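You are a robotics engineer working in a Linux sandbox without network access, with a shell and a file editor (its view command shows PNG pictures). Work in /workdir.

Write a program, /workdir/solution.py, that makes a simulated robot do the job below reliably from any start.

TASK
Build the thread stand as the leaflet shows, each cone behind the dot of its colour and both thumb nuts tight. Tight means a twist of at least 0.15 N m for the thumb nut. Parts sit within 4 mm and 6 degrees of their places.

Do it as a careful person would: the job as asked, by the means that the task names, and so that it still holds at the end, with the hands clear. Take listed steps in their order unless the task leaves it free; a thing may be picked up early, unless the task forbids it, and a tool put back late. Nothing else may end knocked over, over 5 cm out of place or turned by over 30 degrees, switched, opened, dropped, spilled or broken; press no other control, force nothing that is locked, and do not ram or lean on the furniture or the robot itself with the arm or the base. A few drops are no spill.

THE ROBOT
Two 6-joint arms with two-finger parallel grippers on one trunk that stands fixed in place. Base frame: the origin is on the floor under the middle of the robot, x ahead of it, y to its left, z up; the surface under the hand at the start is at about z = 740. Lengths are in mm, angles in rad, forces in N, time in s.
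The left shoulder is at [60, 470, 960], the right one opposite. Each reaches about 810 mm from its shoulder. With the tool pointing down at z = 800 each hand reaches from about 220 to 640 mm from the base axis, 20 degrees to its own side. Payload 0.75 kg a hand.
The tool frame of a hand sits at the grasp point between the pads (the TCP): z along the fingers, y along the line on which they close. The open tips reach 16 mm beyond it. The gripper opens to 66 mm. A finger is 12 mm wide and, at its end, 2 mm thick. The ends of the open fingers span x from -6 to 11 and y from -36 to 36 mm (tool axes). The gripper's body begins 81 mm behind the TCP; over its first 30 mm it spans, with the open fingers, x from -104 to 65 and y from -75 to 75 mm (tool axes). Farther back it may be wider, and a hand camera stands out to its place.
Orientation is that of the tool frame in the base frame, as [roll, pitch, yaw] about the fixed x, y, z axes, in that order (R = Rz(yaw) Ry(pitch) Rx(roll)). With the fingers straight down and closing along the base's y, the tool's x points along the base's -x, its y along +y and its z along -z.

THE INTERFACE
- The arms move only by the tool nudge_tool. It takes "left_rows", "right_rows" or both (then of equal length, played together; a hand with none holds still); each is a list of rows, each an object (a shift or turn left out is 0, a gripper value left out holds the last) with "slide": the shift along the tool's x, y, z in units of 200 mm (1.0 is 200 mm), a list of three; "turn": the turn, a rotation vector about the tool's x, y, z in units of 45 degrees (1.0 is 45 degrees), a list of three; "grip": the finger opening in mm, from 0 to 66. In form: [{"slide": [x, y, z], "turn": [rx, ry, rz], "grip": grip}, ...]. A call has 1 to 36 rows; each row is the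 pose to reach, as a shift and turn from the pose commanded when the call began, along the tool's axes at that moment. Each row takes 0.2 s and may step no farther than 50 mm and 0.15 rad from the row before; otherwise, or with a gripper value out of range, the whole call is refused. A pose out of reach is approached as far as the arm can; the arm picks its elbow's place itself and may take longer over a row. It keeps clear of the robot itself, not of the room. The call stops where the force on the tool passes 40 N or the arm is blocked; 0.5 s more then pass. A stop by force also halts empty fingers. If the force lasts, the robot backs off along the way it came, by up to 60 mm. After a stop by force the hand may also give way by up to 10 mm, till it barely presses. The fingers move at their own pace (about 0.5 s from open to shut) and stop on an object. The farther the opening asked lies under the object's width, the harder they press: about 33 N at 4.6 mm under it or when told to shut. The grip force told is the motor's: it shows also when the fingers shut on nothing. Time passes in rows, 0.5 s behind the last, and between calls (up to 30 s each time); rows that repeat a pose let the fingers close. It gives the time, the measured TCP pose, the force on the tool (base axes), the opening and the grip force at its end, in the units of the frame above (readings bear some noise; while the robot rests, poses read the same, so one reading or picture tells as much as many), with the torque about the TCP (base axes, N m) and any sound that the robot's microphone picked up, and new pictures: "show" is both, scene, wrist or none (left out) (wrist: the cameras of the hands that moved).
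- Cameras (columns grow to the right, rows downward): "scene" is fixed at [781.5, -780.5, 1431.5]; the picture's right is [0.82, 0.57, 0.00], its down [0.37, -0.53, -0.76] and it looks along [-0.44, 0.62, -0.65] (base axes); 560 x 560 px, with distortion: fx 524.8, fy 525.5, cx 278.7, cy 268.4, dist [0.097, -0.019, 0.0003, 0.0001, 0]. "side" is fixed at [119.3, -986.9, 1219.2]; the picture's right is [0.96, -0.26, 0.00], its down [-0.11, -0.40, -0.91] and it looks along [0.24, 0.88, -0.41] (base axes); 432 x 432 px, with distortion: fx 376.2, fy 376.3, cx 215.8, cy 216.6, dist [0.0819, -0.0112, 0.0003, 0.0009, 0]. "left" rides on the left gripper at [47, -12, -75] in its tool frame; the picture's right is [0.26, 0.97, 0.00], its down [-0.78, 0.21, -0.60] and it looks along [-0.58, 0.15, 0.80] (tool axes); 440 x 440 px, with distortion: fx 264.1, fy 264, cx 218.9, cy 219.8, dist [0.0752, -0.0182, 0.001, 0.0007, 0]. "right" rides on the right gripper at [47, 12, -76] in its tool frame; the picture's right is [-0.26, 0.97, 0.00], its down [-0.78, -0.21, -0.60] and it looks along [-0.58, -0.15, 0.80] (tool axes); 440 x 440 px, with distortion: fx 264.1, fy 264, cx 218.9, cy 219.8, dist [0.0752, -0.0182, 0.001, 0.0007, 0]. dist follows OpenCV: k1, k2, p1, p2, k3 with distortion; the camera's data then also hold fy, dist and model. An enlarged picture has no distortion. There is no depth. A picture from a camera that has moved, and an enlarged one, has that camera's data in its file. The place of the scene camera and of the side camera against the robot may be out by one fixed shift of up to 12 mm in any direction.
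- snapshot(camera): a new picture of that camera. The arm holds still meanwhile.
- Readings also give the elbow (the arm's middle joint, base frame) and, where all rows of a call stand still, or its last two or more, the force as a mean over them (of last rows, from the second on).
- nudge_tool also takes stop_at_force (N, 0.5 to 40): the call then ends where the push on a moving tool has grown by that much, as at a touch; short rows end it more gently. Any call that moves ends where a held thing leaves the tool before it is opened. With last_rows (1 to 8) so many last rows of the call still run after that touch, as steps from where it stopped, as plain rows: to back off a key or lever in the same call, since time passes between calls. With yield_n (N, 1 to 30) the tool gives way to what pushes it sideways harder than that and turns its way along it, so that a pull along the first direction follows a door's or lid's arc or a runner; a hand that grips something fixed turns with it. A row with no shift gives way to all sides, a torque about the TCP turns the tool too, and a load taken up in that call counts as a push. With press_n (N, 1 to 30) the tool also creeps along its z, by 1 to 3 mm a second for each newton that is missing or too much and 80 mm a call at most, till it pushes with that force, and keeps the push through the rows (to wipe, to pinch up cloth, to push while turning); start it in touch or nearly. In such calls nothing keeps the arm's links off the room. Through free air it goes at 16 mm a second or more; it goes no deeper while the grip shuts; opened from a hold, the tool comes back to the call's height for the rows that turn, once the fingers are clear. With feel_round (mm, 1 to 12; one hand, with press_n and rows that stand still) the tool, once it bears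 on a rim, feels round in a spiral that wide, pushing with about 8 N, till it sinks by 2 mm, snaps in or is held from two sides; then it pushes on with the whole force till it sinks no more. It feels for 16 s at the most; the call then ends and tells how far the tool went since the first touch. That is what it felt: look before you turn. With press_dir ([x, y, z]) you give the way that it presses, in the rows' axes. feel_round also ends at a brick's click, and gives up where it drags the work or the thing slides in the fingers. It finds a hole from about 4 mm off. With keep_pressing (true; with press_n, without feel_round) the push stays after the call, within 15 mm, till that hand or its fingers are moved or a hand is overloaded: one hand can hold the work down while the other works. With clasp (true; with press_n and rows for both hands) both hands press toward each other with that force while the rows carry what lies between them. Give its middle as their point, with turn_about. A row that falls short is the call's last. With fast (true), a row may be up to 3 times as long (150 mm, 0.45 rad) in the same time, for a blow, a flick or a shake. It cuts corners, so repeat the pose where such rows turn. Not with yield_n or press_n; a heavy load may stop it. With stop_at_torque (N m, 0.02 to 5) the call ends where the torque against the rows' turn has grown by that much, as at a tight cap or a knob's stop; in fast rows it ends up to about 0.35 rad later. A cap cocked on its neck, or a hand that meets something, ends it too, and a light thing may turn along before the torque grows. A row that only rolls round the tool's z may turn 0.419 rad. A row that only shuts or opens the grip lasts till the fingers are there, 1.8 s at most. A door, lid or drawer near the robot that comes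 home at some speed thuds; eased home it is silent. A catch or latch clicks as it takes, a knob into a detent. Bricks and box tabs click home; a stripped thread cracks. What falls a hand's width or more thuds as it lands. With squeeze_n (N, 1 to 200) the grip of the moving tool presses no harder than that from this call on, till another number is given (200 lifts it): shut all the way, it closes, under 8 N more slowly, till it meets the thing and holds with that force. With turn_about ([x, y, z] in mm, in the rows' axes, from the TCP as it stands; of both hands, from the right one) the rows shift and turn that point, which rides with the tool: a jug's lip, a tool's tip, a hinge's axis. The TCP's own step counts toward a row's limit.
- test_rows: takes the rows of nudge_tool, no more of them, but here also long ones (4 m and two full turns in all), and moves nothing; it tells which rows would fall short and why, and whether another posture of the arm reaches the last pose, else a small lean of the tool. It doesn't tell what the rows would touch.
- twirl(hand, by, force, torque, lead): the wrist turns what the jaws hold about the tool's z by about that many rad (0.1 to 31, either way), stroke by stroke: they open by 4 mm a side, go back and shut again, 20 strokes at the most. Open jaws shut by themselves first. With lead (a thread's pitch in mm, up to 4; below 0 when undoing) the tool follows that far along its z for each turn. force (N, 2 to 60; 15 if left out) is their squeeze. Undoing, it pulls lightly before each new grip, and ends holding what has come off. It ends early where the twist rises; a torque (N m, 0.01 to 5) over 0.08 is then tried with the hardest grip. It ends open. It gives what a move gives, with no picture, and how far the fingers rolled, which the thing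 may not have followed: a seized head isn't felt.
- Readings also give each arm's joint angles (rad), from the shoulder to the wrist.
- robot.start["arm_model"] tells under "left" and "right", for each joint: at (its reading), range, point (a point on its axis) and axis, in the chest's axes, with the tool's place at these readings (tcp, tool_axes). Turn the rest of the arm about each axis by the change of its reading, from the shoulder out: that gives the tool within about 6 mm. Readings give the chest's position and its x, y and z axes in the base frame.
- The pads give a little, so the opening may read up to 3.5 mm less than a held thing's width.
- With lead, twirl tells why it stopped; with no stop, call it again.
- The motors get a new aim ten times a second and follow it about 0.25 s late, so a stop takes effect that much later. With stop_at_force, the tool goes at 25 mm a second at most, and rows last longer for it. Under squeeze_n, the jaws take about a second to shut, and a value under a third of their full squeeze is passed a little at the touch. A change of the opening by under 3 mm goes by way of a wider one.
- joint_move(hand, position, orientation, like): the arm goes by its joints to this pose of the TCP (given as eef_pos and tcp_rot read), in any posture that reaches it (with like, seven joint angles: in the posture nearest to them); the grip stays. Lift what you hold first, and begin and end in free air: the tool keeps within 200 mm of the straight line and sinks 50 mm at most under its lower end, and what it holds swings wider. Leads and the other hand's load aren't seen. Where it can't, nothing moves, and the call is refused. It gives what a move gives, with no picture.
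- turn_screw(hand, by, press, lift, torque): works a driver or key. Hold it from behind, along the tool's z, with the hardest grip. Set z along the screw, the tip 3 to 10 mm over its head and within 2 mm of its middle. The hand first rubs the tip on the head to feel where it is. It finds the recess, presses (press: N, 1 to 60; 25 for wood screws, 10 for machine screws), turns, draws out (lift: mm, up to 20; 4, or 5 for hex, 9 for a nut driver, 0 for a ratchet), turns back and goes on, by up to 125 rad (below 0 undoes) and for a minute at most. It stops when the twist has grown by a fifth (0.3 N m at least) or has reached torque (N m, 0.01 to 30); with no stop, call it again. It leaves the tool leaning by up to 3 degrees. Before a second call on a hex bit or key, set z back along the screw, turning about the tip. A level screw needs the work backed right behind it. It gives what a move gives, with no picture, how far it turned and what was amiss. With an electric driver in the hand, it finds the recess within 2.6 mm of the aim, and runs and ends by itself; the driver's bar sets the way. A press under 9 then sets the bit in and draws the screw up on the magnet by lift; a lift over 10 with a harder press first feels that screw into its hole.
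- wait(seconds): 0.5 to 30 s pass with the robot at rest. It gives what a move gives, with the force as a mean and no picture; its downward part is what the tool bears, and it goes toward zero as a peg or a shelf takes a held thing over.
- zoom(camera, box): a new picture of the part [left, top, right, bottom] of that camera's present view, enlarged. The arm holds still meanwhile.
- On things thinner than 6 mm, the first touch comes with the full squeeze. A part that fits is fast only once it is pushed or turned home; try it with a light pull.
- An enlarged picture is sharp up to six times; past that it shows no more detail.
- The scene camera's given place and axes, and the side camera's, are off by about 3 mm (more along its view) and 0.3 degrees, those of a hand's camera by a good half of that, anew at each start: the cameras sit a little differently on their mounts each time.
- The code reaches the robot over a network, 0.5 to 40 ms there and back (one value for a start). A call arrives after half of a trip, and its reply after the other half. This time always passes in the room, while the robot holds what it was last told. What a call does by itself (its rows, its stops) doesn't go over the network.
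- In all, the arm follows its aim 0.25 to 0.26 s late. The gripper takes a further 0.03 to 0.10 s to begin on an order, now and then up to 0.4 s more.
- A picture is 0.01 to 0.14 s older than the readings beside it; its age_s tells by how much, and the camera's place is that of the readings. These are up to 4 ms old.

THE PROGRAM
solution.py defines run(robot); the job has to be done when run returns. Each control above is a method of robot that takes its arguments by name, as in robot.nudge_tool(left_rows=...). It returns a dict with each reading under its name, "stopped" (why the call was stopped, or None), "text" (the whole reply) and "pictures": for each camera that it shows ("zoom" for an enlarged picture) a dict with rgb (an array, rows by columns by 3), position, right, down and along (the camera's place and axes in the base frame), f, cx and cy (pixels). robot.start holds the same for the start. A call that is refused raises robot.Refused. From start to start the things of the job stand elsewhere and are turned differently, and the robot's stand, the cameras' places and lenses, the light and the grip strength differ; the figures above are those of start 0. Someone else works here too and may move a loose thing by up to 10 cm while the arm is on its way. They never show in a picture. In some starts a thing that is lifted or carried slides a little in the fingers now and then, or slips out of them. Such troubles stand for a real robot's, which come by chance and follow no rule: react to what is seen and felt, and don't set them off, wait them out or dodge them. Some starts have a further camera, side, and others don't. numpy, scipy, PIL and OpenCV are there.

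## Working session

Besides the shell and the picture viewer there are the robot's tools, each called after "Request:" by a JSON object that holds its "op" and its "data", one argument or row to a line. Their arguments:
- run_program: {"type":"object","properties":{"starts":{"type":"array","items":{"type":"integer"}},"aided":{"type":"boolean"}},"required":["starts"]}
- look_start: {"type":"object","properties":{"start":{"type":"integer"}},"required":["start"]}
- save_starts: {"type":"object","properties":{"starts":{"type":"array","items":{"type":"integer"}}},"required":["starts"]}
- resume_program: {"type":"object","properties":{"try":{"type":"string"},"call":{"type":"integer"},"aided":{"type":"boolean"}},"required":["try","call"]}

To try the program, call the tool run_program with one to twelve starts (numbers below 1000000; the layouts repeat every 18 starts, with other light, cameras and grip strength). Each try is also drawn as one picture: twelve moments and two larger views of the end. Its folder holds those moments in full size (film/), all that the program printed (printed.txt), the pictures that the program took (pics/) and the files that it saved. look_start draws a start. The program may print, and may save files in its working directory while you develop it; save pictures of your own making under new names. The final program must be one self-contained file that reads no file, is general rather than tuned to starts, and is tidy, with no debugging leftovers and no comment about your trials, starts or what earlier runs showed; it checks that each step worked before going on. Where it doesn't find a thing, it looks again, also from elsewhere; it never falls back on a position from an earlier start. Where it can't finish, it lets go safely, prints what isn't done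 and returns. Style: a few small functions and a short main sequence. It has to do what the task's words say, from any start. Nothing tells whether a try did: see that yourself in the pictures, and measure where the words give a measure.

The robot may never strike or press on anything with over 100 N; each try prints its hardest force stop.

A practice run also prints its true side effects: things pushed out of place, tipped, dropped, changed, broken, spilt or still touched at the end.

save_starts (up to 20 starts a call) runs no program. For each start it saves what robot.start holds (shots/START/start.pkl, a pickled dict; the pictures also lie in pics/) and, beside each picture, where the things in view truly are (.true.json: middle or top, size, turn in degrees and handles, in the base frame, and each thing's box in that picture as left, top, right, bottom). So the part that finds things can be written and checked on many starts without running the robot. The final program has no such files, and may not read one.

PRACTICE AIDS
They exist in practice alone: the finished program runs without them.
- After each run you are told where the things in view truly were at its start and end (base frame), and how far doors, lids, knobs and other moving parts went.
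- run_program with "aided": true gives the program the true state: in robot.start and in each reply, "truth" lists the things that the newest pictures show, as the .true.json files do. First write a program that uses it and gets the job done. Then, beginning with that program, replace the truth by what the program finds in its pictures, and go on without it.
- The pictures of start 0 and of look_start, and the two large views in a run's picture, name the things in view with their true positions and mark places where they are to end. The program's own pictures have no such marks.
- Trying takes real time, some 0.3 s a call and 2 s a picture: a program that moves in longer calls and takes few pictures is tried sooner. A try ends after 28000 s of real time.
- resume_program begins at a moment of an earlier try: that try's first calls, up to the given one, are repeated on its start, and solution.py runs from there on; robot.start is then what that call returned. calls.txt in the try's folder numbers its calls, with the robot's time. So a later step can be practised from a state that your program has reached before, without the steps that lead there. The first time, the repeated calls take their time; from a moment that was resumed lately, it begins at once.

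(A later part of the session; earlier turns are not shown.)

View /workdir/tmp/a.png

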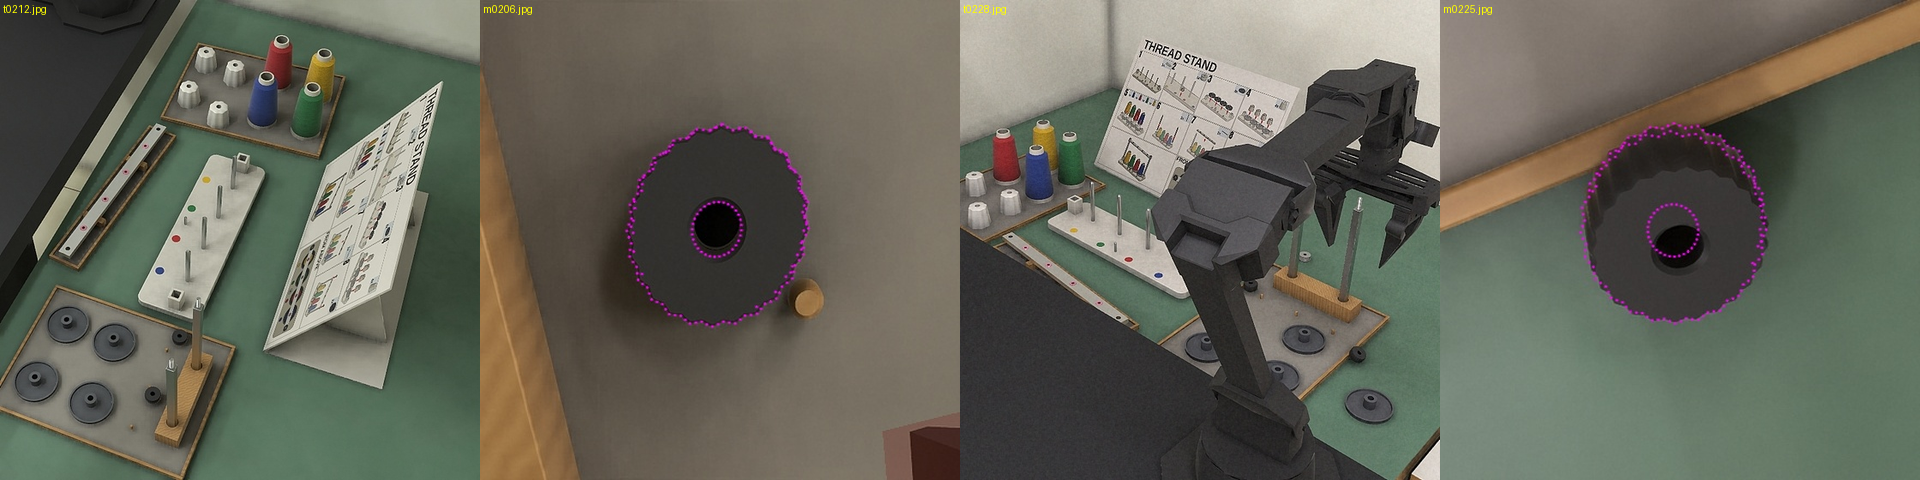

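```bash
cd /workdir && wc -l src/*.py && cat src/10_geom.py src/20_vision.py
```

```text
  131 src/10_geom.py
  226 src/20_vision.py
  340 src/30_models.py
  202 src/40_arm.py
  171 src/50_world.py
  195 src/60_plan.py
  463 src/70_skills.py
  117 src/80_main.py
 1845 total
"""Builds the thread stand in the leaflet's order.

Bobbin, dishes, holders, cones, posts, guide bar, thumb nuts. The hand cameras
find every part by fitting its outline, and the stand's base doubles as the
target on which both arms are calibrated. Lengths are in mm and angles in rad;
a pose is a 4 x 4 matrix, and a part's frame sits in the middle of its foot.
"""
import itertools
from dataclasses import dataclass
from functools import partial

import cv2
import numpy as np
from numpy import pi, radians
from numpy.linalg import inv, norm
from scipy.ndimage import gaussian_filter1d
from scipy.spatial.transform import Rotation


class Trouble(Exception):
    """A step did not work."""


# ---------------------------------------------------------------- geometry

def shift(point):
    pose = np.tile(np.eye(4), np.shape(point)[:-1] + (1, 1))
    pose[..., :3, 3] = point
    return pose


def up(height):
    return shift(np.multiply.outer(height, [0, 0, 1]))


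def spin(axis, angle):
    """Turn about the x, y or z axis (0, 1, 2)."""
    pose = np.tile(np.eye(4), np.shape(angle) + (1, 1))
    i, j = (axis + 1) % 3, (axis + 2) % 3
    pose[..., i, i] = pose[..., j, j] = np.cos(angle)
    pose[..., j, i] = np.sin(angle)
    pose[..., i, j] = -pose[..., j, i]
    return pose


def twist(step):
    """Pose from a shift and a rotation vector."""
    pose = shift(step[..., :3])
    pose[..., :3, :3] = Rotation.from_rotvec(step[..., 3:]).as_matrix()
    return pose


def untwist(pose):
    return np.concatenate([pose[..., :3, 3], Rotation.from_matrix(pose[..., :3, :3]).as_rotvec()], -1)


def put(pose, points):
    """Points of a frame in its parent's frame."""
    points = np.asarray(points, float)
    if points.ndim == 1:
        return pose[..., :3, :3] @ points + pose[..., :3, 3]
    return points @ np.swapaxes(pose[..., :3, :3], -1, -2) + pose[..., None, :3, 3]


def between(start, end, spacing=15.0):
    """Poses on the straight way from one pose to another, without the first."""
    step = untwist(inv(start) @ end)
    count = int(max(norm(step[:3]), 150 * norm(step[3:])) / spacing) + 1
    return start @ twist(np.outer(np.arange(1, count + 1) / count, step))


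def heading(pose):
    return np.arctan2(-pose[0, 1], pose[1, 1])


def slant(pose):
    return np.arccos(np.clip(pose[2, 2], -1, 1))


def apart(a, b):
    """Level distance between two poses."""
    return norm(a[..., :2, 3] - b[..., :2, 3], axis=-1)


def pointing(yaw, lean):
    """Fingers down; a negative lean swings the hand's camera over the fingertips."""
    return spin(2, yaw) @ spin(1, pi - np.asarray(lean))


# -------------------------------------------------------------- kinematics

SIDES = {'right': -1, 'left': 1}
UPPER_ARM, FOREARM, HAND, ELBOW_BEND = 305.87, 300.0, 199.72, 0.196
JOINT_LIMITS = np.array([[-2.0, -1.5, 0.5, -2.6, 0.1, -2.97], [2.0, 1.205, 2.75, 2.6, 2.14, 2.97]])


def shoulder(side):
    return np.array([60.0, 470.0 * SIDES[side], 960.0])


def links(side, q):
    """Poses of elbow, wrist and tool."""
    elbow = shift(shoulder(side)) @ spin(2, q[..., 0]) @ spin(1, q[..., 1] + ELBOW_BEND) @ up(UPPER_ARM)
    wrist = elbow @ spin(1, q[..., 2] - ELBOW_BEND) @ up(FOREARM)
    return elbow, wrist, wrist @ spin(2, q[..., 3]) @ spin(1, q[..., 4]) @ spin(2, q[..., 5]) @ up(HAND)


def forward(side, q):
    return links(side, np.asarray(q))[2]


def inverse(side, tool):
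    """Joint angles for tool poses; for one that is too far away, the elbow is stretched past its limit."""
    wrist = put(tool, [0, 0, -HAND]) - shoulder(side)
    span = norm(wrist, axis=-1)
    bend = np.arccos(np.clip((span ** 2 - UPPER_ARM ** 2 - FOREARM ** 2) / (2 * UPPER_ARM * FOREARM), -1, 0.965))
    waist = np.arctan2(wrist[..., 1], wrist[..., 0])
    lift = np.arccos(wrist[..., 2] / span) - np.arctan2(FOREARM * np.sin(bend), UPPER_ARM + FOREARM * np.cos(bend))
    rest = spin(1, -lift - bend) @ spin(2, -waist) @ tool
    return np.stack([waist, lift - ELBOW_BEND, bend + ELBOW_BEND, np.arctan2(rest[..., 1, 2], rest[..., 0, 2]),
                     np.arccos(np.clip(rest[..., 2, 2], -1, 1)), np.arctan2(rest[..., 2, 1], -rest[..., 2, 0])], -1)


def weight_torque(q):
    """Torque of the arm's own weight on each joint, in N m."""
    nudged = np.asarray(q)[..., None, :] + np.vstack([np.zeros(6), 1e-4 * np.eye(6)])
    elbow, wrist, tool = links('right', nudged)
    energy = 9.81e-3 * (0.96 * elbow[..., 2, 3] + 0.43 * wrist[..., 2, 3] + 0.9 * put(tool, [-12, 0, -105])[..., 2])
    return (energy[..., :1] - energy[..., 1:]) / 1e-4


# ------------------------------------------------------------------ vision

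class View:
    """An undistorted picture with the camera's place."""

    def __init__(self, picture):
        self.image = picture['rgb'].astype(np.float32)
        self.size = len(self.image)
        self.lens = np.array([[picture['f'], 0, picture['cx']], [0, picture['f'], picture['cy']], [0, 0, 1]])
        self.pose = shift(picture['position'])
        axes = np.array([picture['right'], picture['down'], picture['along']]).T
        self.pose[:3, :3] = Rotation.from_matrix(axes).as_matrix()
        self.covered = np.zeros(self.image.shape[:2], np.uint8)
        self.joints = None

    def project(self, points):
        rays = put(inv(self.pose), points) @ self.lens.T
        return rays[..., :2] / np.maximum(rays[..., 2:], 1.0)

    def scale(self, point):
        """Pixels per mm at a point."""
        return self.lens[0, 0] / max(put(inv(self.pose), point)[2], 20.0)

    def sample(self, pixels, image=None):
        grid = np.clip(pixels, -9, 9999).astype(np.float32).reshape(len(pixels), -1, 2)
        image = self.image if image is None else image
        values = cv2.remap(image, grid, None, cv2.INTER_LINEAR, borderMode=cv2.BORDER_REPLICATE)
        return values.reshape(pixels.shape[:-1] + image.shape[2:])

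    def shows(self, pixels):
        return (pixels.min(-1) > 3) & (pixels.max(-1) < self.size - 4) & (self.sample(pixels, self.covered) == 0)

    def without(self, bodies):
        """This view with convex bodies, given by their corners, masked out."""
        view = object.__new__(View)
        view.__dict__.update(self.__dict__, covered=self.covered.copy())
        for corners in bodies:
            ahead = corners[put(inv(self.pose), corners)[:, 2] > 8]
            if len(ahead) > 2:
                cv2.fillConvexPoly(view.covered, cv2.convexHull(self.project(ahead).astype(np.int32)), 255)
        return view

    def plan(self, corner, size, step):
        """The picture as it falls on a level rectangle, and where that is seen."""
        camera = self.lens @ inv(self.pose)[:3]
        warp = np.c_[camera[:, :2] * step, camera @ np.r_[corner, 1]]
        size = tuple(int(n / step) for n in size)
        flags = cv2.WARP_INVERSE_MAP | cv2.INTER_LINEAR
        seen = cv2.warpPerspective(255 - self.covered, warp, size, flags=flags) == 255
        seen &= np.add.outer(warp[2, 1] * np.arange(size[1]), warp[2, 0] * np.arange(size[0])) + warp[2, 2] > 0
        return cv2.warpPerspective(self.image, warp, size, flags=flags), seen


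# An outline is an array with one row for each edge point: place, direction and
# shade (1 if the picture is lighter to the left of the direction, -1 if darker).

def arc(centre, radius, shade, count=32, start=0.0, span=2 * pi):
    angle = start + (np.arange(count) + 0.5) / count * span
    cos, sin, zero = np.cos(angle), np.sin(angle), np.zeros(count)
    return np.c_[centre + radius * np.c_[cos, sin, zero], -sin, cos, zero, zero + shade]


def ribbed(radius, z, ribs, depth):
    angle = np.arange(96) * pi / 48
    rim = radius * (1 + depth * np.cos(ribs * angle)) * np.exp(1j * angle)
    way = np.exp(1j * np.angle(np.roll(rim, -1) - np.roll(rim, 1)))
    return np.c_[rim.real, rim.imag, np.full(96, z), way.real, way.imag, np.zeros((96, 2))]


def line(start, end, shade, count):
    way = np.subtract(end, start)
    return np.c_[start + np.outer((np.arange(count) + 0.5) / count, way), np.tile([*way / norm(way), shade], (count, 1))]


def rectangle(centre, half_x, half_y, shade, spacing, corner=0.0):
    edges = []
    for k in range(4):
        a, b = (half_y, half_x) if k % 2 else (half_x, half_y)
        frame = shift(centre) @ spin(2, k * pi / 2)
        edges.append(line(*put(frame, [[a, corner - b, 0], [a, b - corner, 0]]), shade, int(2 * b / spacing)))
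        if corner > 2:
            edges.append(arc(put(frame, [a - corner, b - corner, 0]), corner, shade, 5, k * pi / 2, pi / 2))
    return np.vstack(edges)


def flanks(solid, eye, shade, count):
    """The two silhouette lines of an upright frustum (x, y, r0, z0, r1, z1)."""
    x, y, r0, z0, r1, z1 = solid
    ratio = (r0 + (r1 - r0) * (eye[2] - z0) / (z1 - z0)) / max(np.hypot(eye[0] - x, eye[1] - y), 1e-6)
    if abs(ratio) >= 1:
        return np.zeros((0, 7))
    edges = []
    for side in (1, -1):
        frame = shift([x, y, 0]) @ spin(2, np.arctan2(eye[1] - y, eye[0] - x) + side * np.arccos(ratio))
        edges.append(line(*put(frame, [[r0, 0, z0], [r1, 0, z1]])[::side], shade, count))
    return np.vstack(edges)


def facing(edges, eye):
    """Which points of a level, anticlockwise outline have their wall towards the eye."""
    return (eye[0] - edges[:, 0]) * edges[:, 4] > (eye[1] - edges[:, 1]) * edges[:, 3]


def unhidden(edges, eye, solids):
    """The edge points that no upright frustum hides from the eye."""
    x, y, r0, z0, r1, z1 = np.array(solids, float).T
    px, py, pz = edges[:, :3].T[..., None]
    dx, dy, dz = (eye - edges[:, :3]).T[..., None]
    enter, leave = np.sort([(z0 + 0.1 - pz) / dz, (z1 - 0.1 - pz) / dz], 0).clip(0, 1)
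    slope = (r1 - r0) / (z1 - z0)
    radius, growth = r0 - 0.2 + slope * (pz - z0), slope * dz
    a = dx ** 2 + dy ** 2 - growth ** 2
    b = (px - x) * dx + (py - y) * dy - radius * growth
    c = (px - x) ** 2 + (py - y) ** 2 - radius ** 2
    t = np.array([enter, leave, np.clip(-b / np.maximum(a, 1e-9), enter, leave)])
    return edges[~((enter < leave) & (((a * t + 2 * b) * t + c).min(0) < 0)).any(1)]


def projected(view, shape, pose):
    """The points of a shape's outline that are in view, thinned out: rows, pixels and normals to their left."""
    edges = shape(put(inv(pose), view.pose[:3, 3]))
    pixels = view.project(put(pose, edges[:, :3]))
    along = view.project(put(pose, edges[:, :3] + 0.1 * edges[:, 3:6])) - pixels
    normals = along[:, ::-1] * [1, -1] / (norm(along, axis=1, keepdims=True) + 1e-9)
    keep = np.unique(pixels // 3 @ [1, 1e4], return_index=True)[1]
    keep = keep[view.shows(pixels[keep])]
    return edges[keep], pixels[keep], normals[keep]


def find_edges(view, pixels, normals, shades, reach):
    """The likeliest edge along each normal, and whether there is one."""
    across = np.arange(-reach - 3, reach + 3.1, 0.5)
    grid = (pixels[:, None, None] + across[:, None, None] * normals[:, None, None]
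            + np.linspace(-2, 2, 4)[:, None] * (normals[:, ::-1] * [1, -1])[:, None, None])
    profile = 20 * np.sqrt(view.sample(grid).mean(2) + 4)
    slope = 2 * gaussian_filter1d(profile, 1.6, axis=1, order=1)
    strength = norm(slope, axis=2) * (slope.sum(2) * shades[:, None] >= 0)
    before, peak, after = strength[:, 5:-7], strength[:, 6:-6], strength[:, 7:-5]
    merit = peak * (peak >= before) * (peak >= after) * np.exp(-(across[6:-6] / reach) ** 2)
    best = np.arange(len(pixels)), merit.argmax(1)
    fine = 0.25 * (before - after)[best] / np.minimum((before - 2 * peak + after)[best], -1e-6)
    found = pixels + (across[6:-6][best[1]] + fine.clip(-0.5, 0.5))[:, None] * normals
    return found, (merit[best] > 0) & (peak[best] > 4) & view.shows(found)


@dataclass
class Match:
    pose: np.ndarray
    share: float = 0.0      # of the outline in view, how much lies on an edge
    count: int = 0
    information: np.ndarray = None


def varied(pose, steps, frame):
    """A pose after small shifts and turns along a frame that rides with it."""
    return pose @ frame @ twist(steps) @ inv(frame)


def fit(view, shape, start, slack, reaches, frame=np.eye(4)):
    """Moves a shape onto the picture's edges; slack is the start's spread in mm and degrees."""
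    prior = np.diag(np.r_[slack[:3], radians(slack[3:])] ** -2.0)
    probes = np.vstack([np.zeros(6), np.diag([1e-2] * 3 + [1e-4] * 3)])
    step = np.zeros(6)
    for reach in reaches:
        edges, pixels, normals = projected(view, shape, varied(start, step, frame))
        if len(edges) < 8:
            return Match(start)
        found, good = find_edges(view, pixels, normals, edges[:, 6], reach)
        for _ in range(5):
            misses = ((view.project(put(varied(start, step + probes, frame), edges[:, :3])) - found) * normals).sum(-1)
            slopes = (misses[1:] - misses[0]) / probes.sum(0)[:, None]
            weights = good / (1 + (5 * misses[0] / reach) ** 2) / (reach / 4) ** 2
            information = (slopes * weights) @ slopes.T
            step -= np.linalg.solve(information + prior, (slopes * weights) @ misses[0] + prior @ step)
    close = good & (abs(misses[0]) < 0.4 * reaches[-1])
    return Match(varied(start, step, frame), close.mean(), int(close.sum()), information)


def best_of(view, shape, poses, blur=1.0):
    """Of poses that lie close to the first, the one whose outline follows the picture's edges best."""
    edges, _, normals = projected(view, shape, poses[0])
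    if len(edges) < 8:
        return poses[0]
    image = cv2.GaussianBlur(20 * np.sqrt(view.image + 4), (0, 0), blur)
    pixels = view.project(put(poses, edges[:, :3]))
    across, along = (view.sample(pixels + blur * way, image) - view.sample(pixels - blur * way, image)
                     for way in (normals, normals[:, ::-1] * [1, -1]))
    power, stray = (across ** 2).sum(-1), (along ** 2).sum(-1)
    merit = (power * (across.sum(-1) * edges[:, 6] >= 0) - stray) / (power + stray + 150)
    return poses[(merit * view.shows(pixels)).sum(1).argmax()]


def ring_response(image, seen, rings):
    """How well concentric circles (radius in pixels, shade) match around each pixel of a plan."""
    image = cv2.GaussianBlur(20 * np.sqrt(image + 4), (0, 0), 0.8)
    dx, dy = (cv2.Sobel(image, -1, *order, scale=1 / 4) for order in ((1, 0), (0, 1)))
    xx, xy, yy = (dx * dx).sum(2), (dx * dy).sum(2), (dy * dy).sum(2)
    gain = cv2.erode(seen.astype(np.float32), np.ones((5, 5))) / (xx + yy + 100)
    total = 0
    for radius, shade in rings:
        y, x = np.mgrid[-int(radius) - 2:int(radius) + 3, -int(radius) - 2:int(radius) + 3]
        band, angle = np.exp(-(np.hypot(x, y) - radius) ** 2), np.arctan2(y, x) * (1 if shade else 2)
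        if shade:
            cos, sin = (-shade * d.sum(2) * np.sqrt(gain / 3) for d in (dx, dy))
        else:
            cos, sin = (xx - yy) * gain, 2 * xy * gain
        total += (cv2.filter2D(cos, -1, band * np.cos(angle)) + cv2.filter2D(sin, -1, band * np.sin(angle))) / band.sum()
    return total / len(rings)


def best_rectangle(feature, corner, step, patches):
    """Best level pose, lying roughly crosswise, for weighted patches (x, y, half x, half y, weight) on a plan."""
    half = int(max(np.hypot(abs(x) + a, abs(y) + b) for x, y, a, b, _ in patches) / step) + 2
    rows, columns = np.mgrid[-half:half + 1, -half:half + 1] * step
    results = []
    for yaw in radians(np.arange(-126, -53, 2)):
        u, v = columns * np.cos(yaw) + rows * np.sin(yaw), rows * np.cos(yaw) - columns * np.sin(yaw)
        kernel = sum(weight * np.clip(np.minimum(a - abs(u - x), b - abs(v - y)) / step + 0.5, 0, 1)
                     for x, y, a, b, weight in patches)
        response = cv2.filter2D(feature.astype(np.float32), -1, kernel / kernel.clip(0).sum(),
                                borderType=cv2.BORDER_CONSTANT)
        _, merit, _, (column, row) = cv2.minMaxLoc(response)
        results.append((merit, shift(corner + step * np.array([column, row, 0])) @ spin(2, yaw)))
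    return max(results, key=lambda result: result[0])[1]
```

```bash
cd /workdir && cat src/30_models.py src/40_arm.py
```

```text
# ------------------------------------------------------------------- parts

TABLE, PLATE, SPINDLE_TOP, PIN_TOP, SOCKET_TOP, POST_FOOT = 740.0, 16.0, 101.0, 36.0, 45.6, 16.0
TRAY_FLOOR, TRAY_RIM, LEAFLET_SLOPE = 6.0, 12.0, radians(55)
SPINDLES = [(x, 11.0) for x in (109.5, 36.5, -36.5, -109.5)]
SOCKETS = [(160.0, 11.0), (-160.0, 11.0)]
PIN, DOT_ROW, PITCH = (0.0, -37.0), -40.0, 1.0
BASE_SOLIDS = ([(*at, 4, PLATE, 4, SPINDLE_TOP) for at in SPINDLES] + [(*PIN, 2.6, PLATE, 2.6, PIN_TOP)]
               + [(*at, 15, PLATE, 15, SOCKET_TOP) for at in SOCKETS])
HUES = {'red': 357, 'yellow': 44, 'green': 132, 'blue': 228}


def box(pose, half_x, half_y, low, high, corner=0.0):
    """A body with rounded upright edges: its middle's pose, its half sizes and the rounding."""
    return pose @ up((low + high) / 2), np.array([half_x, half_y, (high - low) / 2]), corner


def corners(body, margin=0.0):
    pose, half, corner = body
    ring = arc((0, 0, 0), 1.03, 0, 12)[:, :2]
    ring = np.sign(ring) * (half[:2] - corner) + ring * (corner + margin)
    return put(pose, [(*xy, side * (half[2] + margin)) for xy in ring for side in (1, -1)])


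def block_outline(eye, half_x, half_y, low, high, spacing):
    top, foot = (rectangle((0, 0, z), half_x, half_y, 0, spacing, 1.0) for z in (high, low))
    edges = [top[facing(top, eye) | (eye[2] > high)], foot[facing(foot, eye)]]
    for i, j in itertools.product((1, -1), repeat=2):
        if i * eye[0] > half_x or j * eye[1] > half_y:
            edges.append(line((i * half_x, j * half_y, low), (i * half_x, j * half_y, high), 0, int(high - low) // 6))
    return np.vstack(edges)


def grips(height, leans, depth=10.0):
    """Tool poses that take a part at a height on its axis, so far beyond the TCP."""
    return up(height) @ pointing(0, radians(leans)) @ up(-depth)


class Round:
    """A kind of turned part. It is made of frustums (r0, z0, r1, z1) and shows circles (radius, z, shade),
    the top face's two first; all but the first may have ribs (number, share of the radius). Tone is the
    range of the top face's brightness against the ground, width what the fingers span at the grip's height."""
    turns = spin(2, radians(np.arange(0, 360, 15)))

    def __init__(self, name, solids, rings, tone, width, grip, ribs=(0, 0)):
        self.name, self.rings, self.tone, self.width, self.ribs = name, rings, tone, width, ribs
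        self.grips = grips(grip, [0, -10, 10, -20, 20, -30, 30, -40, 40, -50, 50, -60])
        self.height, self.radius = solids[-1][3], max(solid[0] for solid in solids)
        self.solids = np.array([(0, 0, *solid) for solid in solids], float)
        self.solids[:, 2::2] *= 1 - 2 * ribs[1]
        self.spheres, self.bodies = [], []
        for r0, z0, r1, z1 in solids:
            cuts = np.linspace((r0, z0), (r1, z1), 2 + int(r0 - r1) // 2)
            for (radius, low), (_, high) in zip(cuts, cuts[1:]):
                self.bodies.append(box(np.eye(4), radius, radius, low, high, radius))
                self.spheres.append((0, 0, high, radius))

    def outline(self, eye, relief=1):
        edges = [arc((0, 0, z), radius, shade) for radius, z, shade in self.rings]
        if self.ribs[0]:
            edges[1:] = [ribbed(radius, z, self.ribs[0], relief * self.ribs[1]) for radius, z, _ in self.rings[1:]]
        else:
            edges += [flanks(solid, eye, 0, int(solid[5] - solid[3]) // 4) for solid in self.solids]
        return unhidden(np.vstack(edges), eye, self.solids)


class Post:
    name, height, radius, width, ribs = 'post', 220.0, 8.5, 12.0, (0, 0)
    bodies = [box(np.eye(4), 6, 6, 0, 200), box(np.eye(4), 3, 3, 200, 220, 3)]
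    spheres = [(0, 0, z, 10) for z in range(5, 200, 15)]
    turns = spin(2, radians([0, 90, 180, 270]))
    grips = np.vstack([grips(180, [0, -7, 7, 14, -14]), grips(102, [-75, -90, 75, -60, 60])])

    @staticmethod
    def outline(eye):
        stud = (0, 0, 2.95, 200, 2.95, 218.8)
        edges = [block_outline(eye, 5.9, 5.9, 0.2, 199.75, 1.0), flanks(stud, eye, 0, 10),
                 arc((0, 0, 200), 2.95, 0, 16), arc((0, 0, 220), 1.8, 0, 16)]
        return unhidden(np.vstack(edges), eye, [stud])


class PostFoot:
    name, height, radius, ribs = 'post foot', 25.0, 8.5, (0, 0)

    @staticmethod
    def outline(eye):
        edges = block_outline(eye, 5.9, 5.9, 0.2, 26, 0.7)
        return edges[edges[:, 2] < 25]


class Bar:
    name, height, radius, width, ribs = 'guide bar', 8.0, 172.0, 22.0, (0, 0)
    bodies = [box(np.eye(4), 172, 11, 0, 8)]
    spheres = [(x, 0, 4, 13) for x in range(-165, 166, 15)]
    turns = spin(2, radians([0, 180]))
    styles = np.array([*itertools.product((0, 6, -6, 12, -12, 20, -20), (25, 35, 15, 45, 5), (7, 10, 13, 15))])
    grips = np.array([shift([-140, 0, 4]) @ spin(0, radians(roll)) @ grips(0, lean, depth) for roll, lean, depth in styles])
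    demerits = abs(styles - styles[0]) ** [1, 2, 2] @ [1, 0.02, 0.8]

    @staticmethod
    def outline(eye):
        edges = [block_outline(eye, 172, 11, 0, 8, 4)] + [arc((x, 0, 8), 4, 0, 24) for x, _ in SOCKETS]
        return np.vstack(edges + [arc((x, 0, 8), 7.25, 0, 20) for x, _ in SPINDLES])


class Socket:
    name, height, radius, width, ribs = 'socket', SOCKET_TOP, 15.0, 22.0, (0, 0)
    turns, grips = Post.turns, grips(34, [0, -15, 15, -30, 30, -45, 45])

    @staticmethod
    def outline(eye):
        mouth = rectangle((0, 0, SOCKET_TOP - 0.5), 6.6, 6.6, -1, 1, 1.5)
        return np.vstack([block_outline(eye, 10.9, 10.9, PLATE, SOCKET_TOP - 0.3, 1.5), mouth])


BOBBIN = Round('bobbin', [(10.5, 0, 10.5, 1), (9.5, 1, 9.5, 10.2), (10.5, 10.2, 10.5, 11)],
               [(3.1, 11, -1), (10.5, 11, 0), (10.5, 10.2, 0), (10.5, 1, 0)], (0.85, 9), 21, 9)
NUT = Round('thumb nut', [(8, 0, 8, 5), (12, 5, 12, 15)], [(3.3, 15, -1), (11.85, 15.2, 0), (12.1, 5.2, -1)],
            (0, 0.85), 24.5, 10.5, (24, 0.022))
DISH = Round('dish', [(34.5, 0, 34.5, 6), (9, 6, 9, 18)], [(4.5, 18, -1), (9, 18, 0), (34.6, 6, 0), (32, 6, -1)],
             (0, 1.25), 18, 11.5)
HOLDER = Round('holder', [(23, 0, 17.5, 40)], [(5.1, 40, -1), (17.1, 37.8, 1), (22.2, 0.2, 0)],
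               (1.25, 9), 39, 24, (8, 0.042))
CONE = Round('cone', [(29.5, 0, 29.5, 7), (29.6, 7, 22.1, 97), (14.6, 97, 13.7, 112)],
             [(11, 112, -1), (13.65, 112, 1), (14.95, 103, 1), (22.15, 97, 0), (29.8, 7, 0)], (1.1, 9), 47, 80)
STUD = Round('stud', [(2.95, 0, 2.95, 12)], [(2.05, 12, 0)], None, 6, 6)
POST, FOOT, BAR, SOCKET = Post(), PostFoot(), Bar(), Socket()


@dataclass(eq=False)
class Part:
    kind: object
    pose: np.ndarray
    colour: str = None
    seated: bool = False
    home: np.ndarray = None     # where it was last picked up

    @property
    def bodies(self):
        return [(self.pose @ pose, half, corner) for pose, half, corner in self.kind.bodies]

    @property
    def top(self):
        return put(self.pose, [0, 0, self.kind.height])


def base_outline(eye):
    rim = rectangle((0, 0, 0), 177, 55, 1, 7, 14.4)
    rim[:, 2] = np.where(facing(rim, eye), PLATE - 11.8, PLATE - 1.1)
    edges = [rim] + [arc((x, DOT_ROW, PLATE + 0.2), 7.25, -1, 20) for x, _ in SPINDLES]
    edges += [flanks((x, y, 3.95, PLATE + 4, 3.95, SPINDLE_TOP - 5), eye, 0, 10) for x, y in SPINDLES]
    edges += [rectangle((x, y, SOCKET_TOP), 6.4, 6.4, -1, 3, 1.5) for x, y in SOCKETS]
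    return unhidden(np.vstack(edges), eye, BASE_SOLIDS)


def colour_at(view, points):
    """Median colour of those points that are in view, or None."""
    pixels = view.project(points)
    shown = view.shows(pixels)
    return np.median(view.sample(pixels)[shown], 0) if shown.mean() > 0.3 else None


def colour_name(rgb):
    if rgb is None or np.ptp(rgb) < 0.25 * rgb.max():
        return None
    hue = cv2.cvtColor(np.float32([[rgb]]), cv2.COLOR_RGB2HSV)[0, 0, 0]
    return min(HUES, key=lambda name: abs((hue - HUES[name] + 180) % 360 - 180))


def dot_colours(view, base):
    white = colour_at(view, put(base, line((-150, -20, PLATE), (150, -20, PLATE), 0, 30)[:, :3]))
    dots = [colour_at(view, put(base, arc((x, DOT_ROW, PLATE), 3, 0, 8)[:, :3])) for x, _ in SPINDLES]
    return [None if dot is None or white is None else colour_name(dot / white) for dot in dots]


def greenness(image):
    return (2 * image[..., 1] - image[..., 0] - image[..., 2]) / (image.sum(-1) + 10)


def find_base(view, cargo, last):
    """The base in a wide view: a pale plate on the green mat, which may bear bodies given by their corners."""
    corner = np.array([200, -350, TABLE + PLATE])
    image, seen = view.plan(corner, (450, 800), 4)
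    pose = best_rectangle((2 * pale(image) - 1) * seen, corner, 4, [(0, 0, 177, 55, 3), (0, 0, 197, 75, -2)])
    matches = []
    for start in (pose, pose @ spin(2, pi), last):
        for slack, reaches in (([20, 20, 20, 4, 4, 4], [20, 14, 9]), ([8, 8, 8, 2, 2, 2], [9, 5, 3, 2])):
            match = fit(view.without([put(start, body) for body in cargo]), base_outline, start, slack, reaches)
            start = match.pose
        matches.append(match)
    return max(matches, key=lambda match: match.count)


def wooden(image):
    red, green, blue = image.transpose(2, 0, 1)
    return (red > 1.15 * green) & (green > 1.22 * blue) & (green < 2.2 * blue)


def pale(image):
    return (greenness(image) < 0.07) & (image.mean(2) > 0.5 * np.percentile(image, 97))


def pink(image):
    red, green, blue = image.transpose(2, 0, 1)
    return (red > 1.3 * green) & (blue > 0.97 * green) & (red < 2.2 * green)


def find_pattern(views, test, corner, size, step, patches):
    """The pose at which weighted patches best cover what passes a colour test."""
    plans = [view.plan(corner, size, step) for view in views]
    feature = sum(test(image) * seen for image, seen in plans) / np.maximum(sum(seen for _, seen in plans), 1)
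    return best_rectangle(feature, corner, step, patches)


def best_fit(views, shape, pose, slack, reaches):
    return max((fit(view, shape, pose, slack, reaches) for view in views), key=lambda match: match.count)


def find_tray(views, side):
    corner = (170, 340 * SIDES[side] - 300, TABLE + TRAY_RIM)
    patches = [(0, 0, 123, 165, -0.3), (0, 0, 118, 160, 1.3), (0, 0, 112, 154, -1.3), (0, 0, 107, 149, 0.3)]
    pose = find_pattern(views, wooden, corner, (560, 600), 2, patches) @ up(-TRAY_RIM)
    rims = np.vstack([rectangle((0, 0, TRAY_RIM), 118, 160, 1, 8), rectangle((0, 0, TRAY_RIM), 113, 155, -1, 8)])
    return best_fit(views, lambda eye: rims, pose, [3, 3, 0.01, 0.01, 0.01, 1], [3, 2, 2]).pose


def find_wall(views):
    """The frame of the mat's left edge, with x towards the mat."""
    return find_pattern(views, lambda image: greenness(image) > 0.1, (300, 450, TABLE), (450, 500), 5,
                        [(20, 0, 20, 150, 1), (-40, 0, 40, 150, -1)])


def find_leaflet(views):
    """The frame of the leaning sheet's middle."""
    patches = [(0, 0, 210, 40, 2), (0, -12, 235, 52, -1)]
    pose = find_pattern(views, pale, (500, -400, TABLE + 10), (350, 900), 5, patches)
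    pose = pose @ shift([0, -40, 0]) @ spin(0, LEAFLET_SLOPE) @ shift([0, 148.5, 0])
    sheet = rectangle((0, 0, 0), 210, 148.5, 1, 10)
    return best_fit(views, lambda eye: sheet, pose, [10, 10, 10, 0.3, 2, 2], [14, 9, 5, 3]).pose


def clearest(views, kind, pose, count):
    return sorted(views, key=lambda view: len(projected(view, kind.outline, pose)[0]))[-count:]


def cross_check(views, kind, pose, slack, reaches):
    """Fits a part in five views by turns; the share is their median."""
    shares = []
    for view in clearest(views, kind, pose, 5) * 2:
        match = fit(view, kind.outline, pose, slack, reaches, up(kind.height / 2))
        shares.append(match.share * (match.count > 40))
        pose = match.pose if shares[-1] > 0.45 else pose
    log('cross', kind.name, shares[-5:], pose[:3, 3], np.degrees(slant(pose)), view=view, shape=kind.outline, pose=pose) if max(shares) else None
    return Match(pose, np.median(shares[-5:]))


def find_bar(views):
    """The guide bar by its eyelets: level on its blocks, or else lying lower."""
    patches = [(x, 0, size, size, weight) for x, _ in SPINDLES for size, weight in ((7, 1.3), (14, -0.3))]
    best = Match(None, -1)
    for height, play in ((28, 0.01), (22, 2), (10, 2)):
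        pose = find_pattern(views, pink, (170, -350, TABLE + height), (450, 800), 2.5, patches) @ up(-BAR.height)
        match = cross_check(views, BAR, pose, [4, 4, play, play / 2, play, 2], [7, 5, 3])
        best = match if match.share > best.share + 0.1 and match.pose[2, 3] < pose[2, 3] + 5 else best
        if best.share > 0.7:
            break
    return best


def fit_part(view, kind, pose, slack, reaches, frame=np.eye(4)):
    """Fits a part; one with ribs first without them, and then from several turns."""
    starts = [pose]
    if kind.ribs[0]:
        smooth = fit(view, lambda eye: kind.outline(eye, 0), pose, [*slack[:5], 0.01], reaches[:1] * 3, frame).pose
        starts, reaches = [pose, *(smooth @ spin(2, np.arange(3) * 2 * pi / 3 / kind.ribs[0]))], reaches[-3:]
    return max((fit(view, kind.outline, start, slack, reaches, frame) for start in starts), key=lambda match: match.count)


def seek_part(view, kind, pose, slack, yaw):
    """Fits a part from where it should be and from the likeliest poses ever farther off; slack is turned by yaw."""
    edges = projected(view, kind.outline, pose)[0]
    if len(edges) < 8:
        return Match(pose)
    middle = edges[:, :3].mean(0) * [kind is BAR, 0, 1]
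    frame, blur = shift(middle) @ spin(2, yaw), max(1.5, slack[0] * view.scale(put(pose, middle)) / 9)
    best, random = fit_part(view, kind, pose, slack, [4, 3, 3], frame), np.random.default_rng(0)
    for size, reaches in zip((1, 0.6, 1, 2, 2, 3, 3, 3), itertools.cycle(([14, 10, 6, 4, 3], [6, 4, 3, 3]))):
        start = pose
        for span in (size, size / 3):
            steps = random.uniform(-span, span, (600, 6)) * np.r_[slack[:3], radians(slack[3:])] * [1, 1, 2, 1, 2, 0]
            start = best_of(view, kind.outline, varied(start, np.vstack([np.zeros(6), steps]), frame),
                            max(1.2, blur * span ** 0.7))
        match = fit_part(view, kind, start, slack, reaches, frame)
        best = match if match.count > (1 + 0.08 * size) * best.count else best
        if best.share > 0.9 - 0.15 * min(size, 2):
            break
    return best


def looks_right(view, kind, pose):
    """Whether the top face has this kind's brightness and no colour."""
    face = colour_at(view, put(pose, arc((0, 0, kind.height), (kind.rings[0][0] + kind.rings[1][0]) / 2, 0)[:, :3]))
    ground = colour_at(view, put(pose, arc((0, 0, 0), kind.radius + 14, 0)[:, :3]))
    if face is None or ground is None:
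        return False
    return kind.tone[0] < face.sum() / (ground.sum() + 1) < kind.tone[1] and np.ptp(face) < 0.33 * face.max()


def find_round(view, kind, corner, size):
    """Upright parts of a kind in a level rectangle of the table."""
    step = min(kind.rings[1][0] / 8, (kind.rings[1][0] - kind.rings[0][0]) / 2.6)
    corner = np.array([*corner, TABLE + 3 + kind.height])
    image, seen = view.plan(corner, size, step)
    if not seen.any():
        return []
    left, top, width, height = cv2.boundingRect(seen.astype(np.uint8))
    window = np.s_[top:top + height, left:left + width]
    response = ring_response(image[window], seen[window], [(radius / step, shade) for radius, _, shade in kind.rings[:2]])
    peaks = np.argwhere((response > 0.42) & (response == cv2.dilate(response, np.ones((15, 15)))))
    matches = []
    for row, column in sorted(peaks, key=lambda peak: -response[tuple(peak)])[:10]:
        pose = shift(corner + [step * (left + column), step * (top + row), -kind.height])
        match = fit_part(view, kind, pose, [3, 3, 3, 0.01, 0.01, 5], [4, 3, 2])
        if match.share > 0.55 and match.count > 28 and looks_right(view, kind, match.pose):
            matches.append(match)
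    return matches


def find_fallen(views, kind, spot):
    """The best match for a part that stands askew or lies on its side close to a spot of the floor."""
    girth = np.interp(kind.height / 2, kind.solids[:, [3, 5]].ravel(), kind.solids[:, [2, 4]].ravel())
    rests = [*kind.turns[::4] @ up(0.15 * kind.radius) @ spin(1, 0.15),
             *kind.turns @ up(girth) @ spin(1, pi / 2 + 0.08) @ up(-kind.height / 2)]
    around = shift([(0, 0, 0), *itertools.product(range(-24, 25, 4), range(-24, 25, 4), [0])]) @ spot
    slack, middle = [5, 5, 5, 6, 6, 5], up(kind.height / 2)
    matches = [fit(view, kind.outline, best_of(view, kind.outline, around @ rest, 2.5), slack, [12, 8, 5, 3], middle)
               for view in clearest(views, kind, spot @ rests[-1], 2) for rest in rests]
    return cross_check(views, kind, max(matches, key=lambda match: match.count).pose, slack, [12, 8, 5, 3])


# --------------------------------------------------------------------- arm

SAG = radians([0, 0.135, 0.11, 0.5, 0.4, 0])                # per N m of weight
FRICTION = radians([0.14, 0.1, 0.12, 0.24, 0.3, 0.25])      # how far a joint trails its aim
LOAD_FRICTION = radians([0, 0.09, 0.1, 0.1, 0.1, 0])        # more of that per N m
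BACKLASH = radians([0.02, 0.01, 0.04, 0.05, 0.05, 0.07])
OPEN = 66.0
FINGER_SPHERES = [(4.5, 1, 15, 1.2), (6.5, 3, 6, 2.3), (9, 5.7, -5, 3.3), (11, 9, -16, 5), (13, 12, -28, 7),
                  (17, 17, -43, 10), (12, 17, -60, 11)]
HAND_SPHERES = [(0, y, -90, 21) for y in range(-57, 58, 19)] + [
    (15, 0, -94, 22), (-15, 0, -94, 22), (54, 14, -86, 15), (54, -14, -86, 15), (40, 0, -108, 20),
    (-80, 0, -120, 36), (-50, 0, -128, 28), (0, 0, -135, 38), (0, 0, -168, 38)]


def hand_spheres(gap):
    return HAND_SPHERES + [(x * across, (gap / 2 + y) * side, z, radius) for x, y, z, radius in FINGER_SPHERES
                           for across in (-1, 0, 1) for side in (1, -1)]


class Arm:
    """One arm. Its joint angles are the readings plus the calibrated offsets."""

    def __init__(self, robot, side):
        self.robot, self.side = robot, side
        self.errors = np.zeros(14)      # joint offsets, camera mount, flex of shoulder and elbow
        self.reading, self.play, self.way = None, np.zeros(6), np.zeros(6)
        self.trim = np.zeros((2, 6))    # learnt additions to sag and friction
        self.load = self.hold = None    # the part in the fingers and its pose in the tool's frame
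        self.note(robot.start)
        self.aim = self.read_pose
        self.start_view = View(robot.start['pictures'][side])
        self.mount = inv(self.read_pose) @ self.start_view.pose

    def note(self, reply):
        self.reply = reply
        self.gap = reply[self.side + '_finger_gap']
        self.read_pose = shift(reply[self.side + '_eef_pos'])
        self.read_pose[:3, :3] = Rotation.from_euler('xyz', reply[self.side + '_tcp_rot']).as_matrix()
        before, self.reading = self.reading, inverse(self.side, self.read_pose)
        if before is not None:
            self.play = np.clip(self.play + before - self.reading, -BACKLASH, BACKLASH)
        if self.load:
            self.load.pose = self.tool @ self.hold

    def settle(self, aim=None):
        """Commands a pose outright; without one, that in which the arm now rests."""
        if aim is None:
            aim, self.trim[0] = forward(self.side, self.reading - SAG * weight_torque(self.reading)), 0
        self.aim, angles = aim, Rotation.from_matrix(aim[:3, :3]).as_euler('xyz')
        self.note(self.robot.joint_move(hand=self.side, position=aim[:3, 3].tolist(), orientation=angles.tolist(),
                                        like=list(self.reply[self.side + '_joint angles'])))

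    def has_lost_load(self):
        return self.load and self.gap < self.load.kind.width - 6

    def leeway(self, q):
        """How far each joint is from its nearer limit."""
        low, high = JOINT_LIMITS + self.errors[:6]
        return np.minimum(q - low, high - q)

    def nearest(self, tools):
        """Joint angles for tool poses, cut to the joints' limits."""
        return inverse(self.side, tools).clip(*(JOINT_LIMITS + self.errors[:6]))

    def offsets(self, q, errors=None):
        errors = self.errors if errors is None else errors
        return errors[:6] + weight_torque(q) * np.r_[0, errors[12:], 0, 0, 0]

    @property
    def q(self):
        return self.reading + self.play + self.offsets(self.reading)

    @property
    def tool(self):
        return forward(self.side, self.q)

    def camera(self, joints, errors):
        return forward(self.side, joints + self.offsets(joints, errors)) @ self.mount @ twist(errors[6:12])

    def look(self, part, margin):
        """A picture enlarged to a part and so many mm around it."""
        whole = self.start_view
        whole.pose = self.camera(self.reading + self.play, self.errors)
        edges, pixels, _ = projected(whole, part.kind.outline, part.pose)
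        if len(edges) < 8:
            return self.picture()
        margin *= whole.scale(put(part.pose, edges[:, :3].mean(0)))
        half = np.clip((np.ptp(pixels, axis=0).max() / 2 + margin) / whole.size, 1 / 12, 1 / 2)
        middle = np.clip((pixels.min(0) + pixels.max(0)) / 2 / whole.size, half, 1 - half)
        return self.picture(np.r_[middle - half, middle + half])

    def picture(self, box=(0, 0, 1, 1)):
        """A picture from this hand, with the fingers masked out."""
        box = np.multiply(box, self.start_view.size).round().tolist()
        view = View(self.robot.zoom(camera=self.side, box=box)['pictures']['zoom'])
        view.joints = self.reading + self.play
        view.pose = self.camera(view.joints, self.errors)
        pad = self.gap / 2 + (1.2 if self.load else 0)
        finger = np.array([(side * x, pad + y, z) for side in (1, -1) for x, y, z in
                           [(8, -1.5, 18.5), (8, 4, 18.5), (28, 5, -42), (28, 29, -42), (20, 7, -70), (20, 29, -70)]])
        return view.without([put(self.tool, finger * [1, side, 1]) for side in (1, -1)])

    def spheres(self, q, gap, loaded):
        """Centres and radii of spheres that fill the hand, its load and the forearm."""
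        hand = hand_spheres(gap)
        if self.load and loaded:
            hand += [(*put(self.hold, sphere[:3]), sphere[3]) for sphere in self.load.kind.spheres]
        hand = np.array(hand)
        _, wrist, tool = links(self.side, q)
        forearm = put(wrist, [(0, 0, -z) for z in range(0, 250, 50)])
        return np.concatenate([put(tool, hand[:, :3]), forearm], -2), np.r_[hand[:, 3], [38] * 5]

    @property
    def bodies(self):
        return [box(shift(centre), r, r, -r, r, r) for centre, r in zip(*self.spheres(self.q, self.gap, False))]

    def lengths(self, path):
        """How many plain rows each stretch of a joint path takes."""
        steps = np.linspace([self.q, *path[:-1]], path, 9)
        poses = forward(self.side, steps)
        moves = untwist((inv(poses[:-1]) @ poses[1:]).reshape(-1, 4, 4)).reshape(8, -1, 2, 3)
        return np.maximum(8 * (norm(moves, axis=-1) / [45, 0.14]).max((0, 2)), abs(steps[-1] - steps[0]).max(1) / 0.2)

    def aims(self, path, counts):
        """Poses to command so that the soft joints follow a path; the last comes twice."""
        steps = np.vstack([np.linspace(a, b, count + 1)[1:] for a, b, count in zip([self.q, *path], path, counts)])
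        steps, ways = np.vstack([steps, steps[-1]]), [np.zeros(6)]
        for change in np.diff([self.q, *steps], axis=0):
            ways.append(np.clip(ways[-1] + change / radians(0.08), -1, 1))
        ways, self.way, torque = np.array(ways[1:]), ways[-1], weight_torque(steps)
        lead = ways * (FRICTION + LOAD_FRICTION * abs(torque) + self.trim[1]) - SAG * torque + self.trim[0]
        return forward(self.side, steps - self.offsets(steps) + ways * BACKLASH + lead)

    def learn(self, goal):
        """Trims the allowance for sag and friction by where the joints came to rest."""
        miss = np.clip(goal - self.q, -0.015, 0.015) * (abs(self.way) > 0.9)
        self.trim = np.clip(self.trim + [0.4 * miss, 0.2 * miss * self.way], -0.03, 0.03)

    def rows(self, aims, grip=None):
        """Rows for nudge_tool that lead through these poses."""
        steps = untwist(inv(self.aim) @ aims)
        self.aim = aims[-1]
        return [{'slide': (step[:3] / 200).tolist(), 'turn': (step[3:] / (pi / 4)).tolist(),
                 **({} if grip is None else {'grip': float(grip)})} for step in steps]


def send(aims, grip=None, **options):
    """Commands one or both arms through poses."""
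    arm, poses = next(iter(aims.items()))
    for first in range(0, len(poses), 36):
        rows = {arm.side + '_rows': arm.rows(aims[arm][first:first + 36], grip) for arm in aims}
        reply = arm.robot.nudge_tool(**rows, **options)
        for arm in aims:
            arm.note(reply)
        if reply['stopped'] and 'stop_at_torque' not in options:
            raise Trouble(reply['stopped'])


def set_fingers(arms, grip):
    send({arm: arm.aim[None] for arm in arms}, grip)


def roll(arm, angle, **options):
    """Screws the tool about its own axis, and gives the twist against it at the end in N m; infinite after a stop."""
    start, before = arm.aim, arm.reading[5]
    angles = np.r_[np.linspace(0, angle, 2 + int(abs(angle) / 0.4))[1:], angle, angle]
    send({arm: start @ spin(2, angles) @ up(PITCH * angles / 2 / pi)}, **options)
    if arm.reply['stopped']:
        arm.settle(start @ spin(2, arm.reading[5] - before))
        return np.inf
    return -arm.read_pose[:3, 2] @ arm.reply[arm.side + '_torque']


def follow(paths, grip=None, pace=2.0, free=True):
    """Leads one or both arms along joint paths, in step."""
    counts = (np.max([arm.lengths(path) for arm, path in paths.items()], 0) / pace).astype(int) + 1
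    send({arm: arm.aims(path, counts) for arm, path in paths.items()}, grip, fast=True)
    if free:
        for arm, path in paths.items():
            arm.learn(path[-1])


def glide(tools, grip=None, pace=0.5, free=True):
    """Takes one or both tools straight to poses."""
    paths = {arm: np.unwrap([arm.q, *inverse(arm.side, between(arm.tool, tool))], axis=0) for arm, tool in tools.items()}
    count = min(len(path) for path in paths.values()) - 1
    follow({arm: path[-count:] for arm, path in paths.items()}, grip, pace, free)


def steer(tools, tolerance, grip=None, point=(0, 0, 10)):
    """Glides and corrects until a point of the first tool is within a tolerance along x, y and z."""
    arm, tool = next(iter(tools.items()))
    tool, trim = forward(arm.side, inverse(arm.side, tool)), arm.trim
    for _ in range(6):
        glide(tools, grip)
        miss = put(tool, point) - put(arm.tool, point)
        log('steer', miss)
        if norm(miss / tolerance) < 1:
            return
    arm.trim = trim
```

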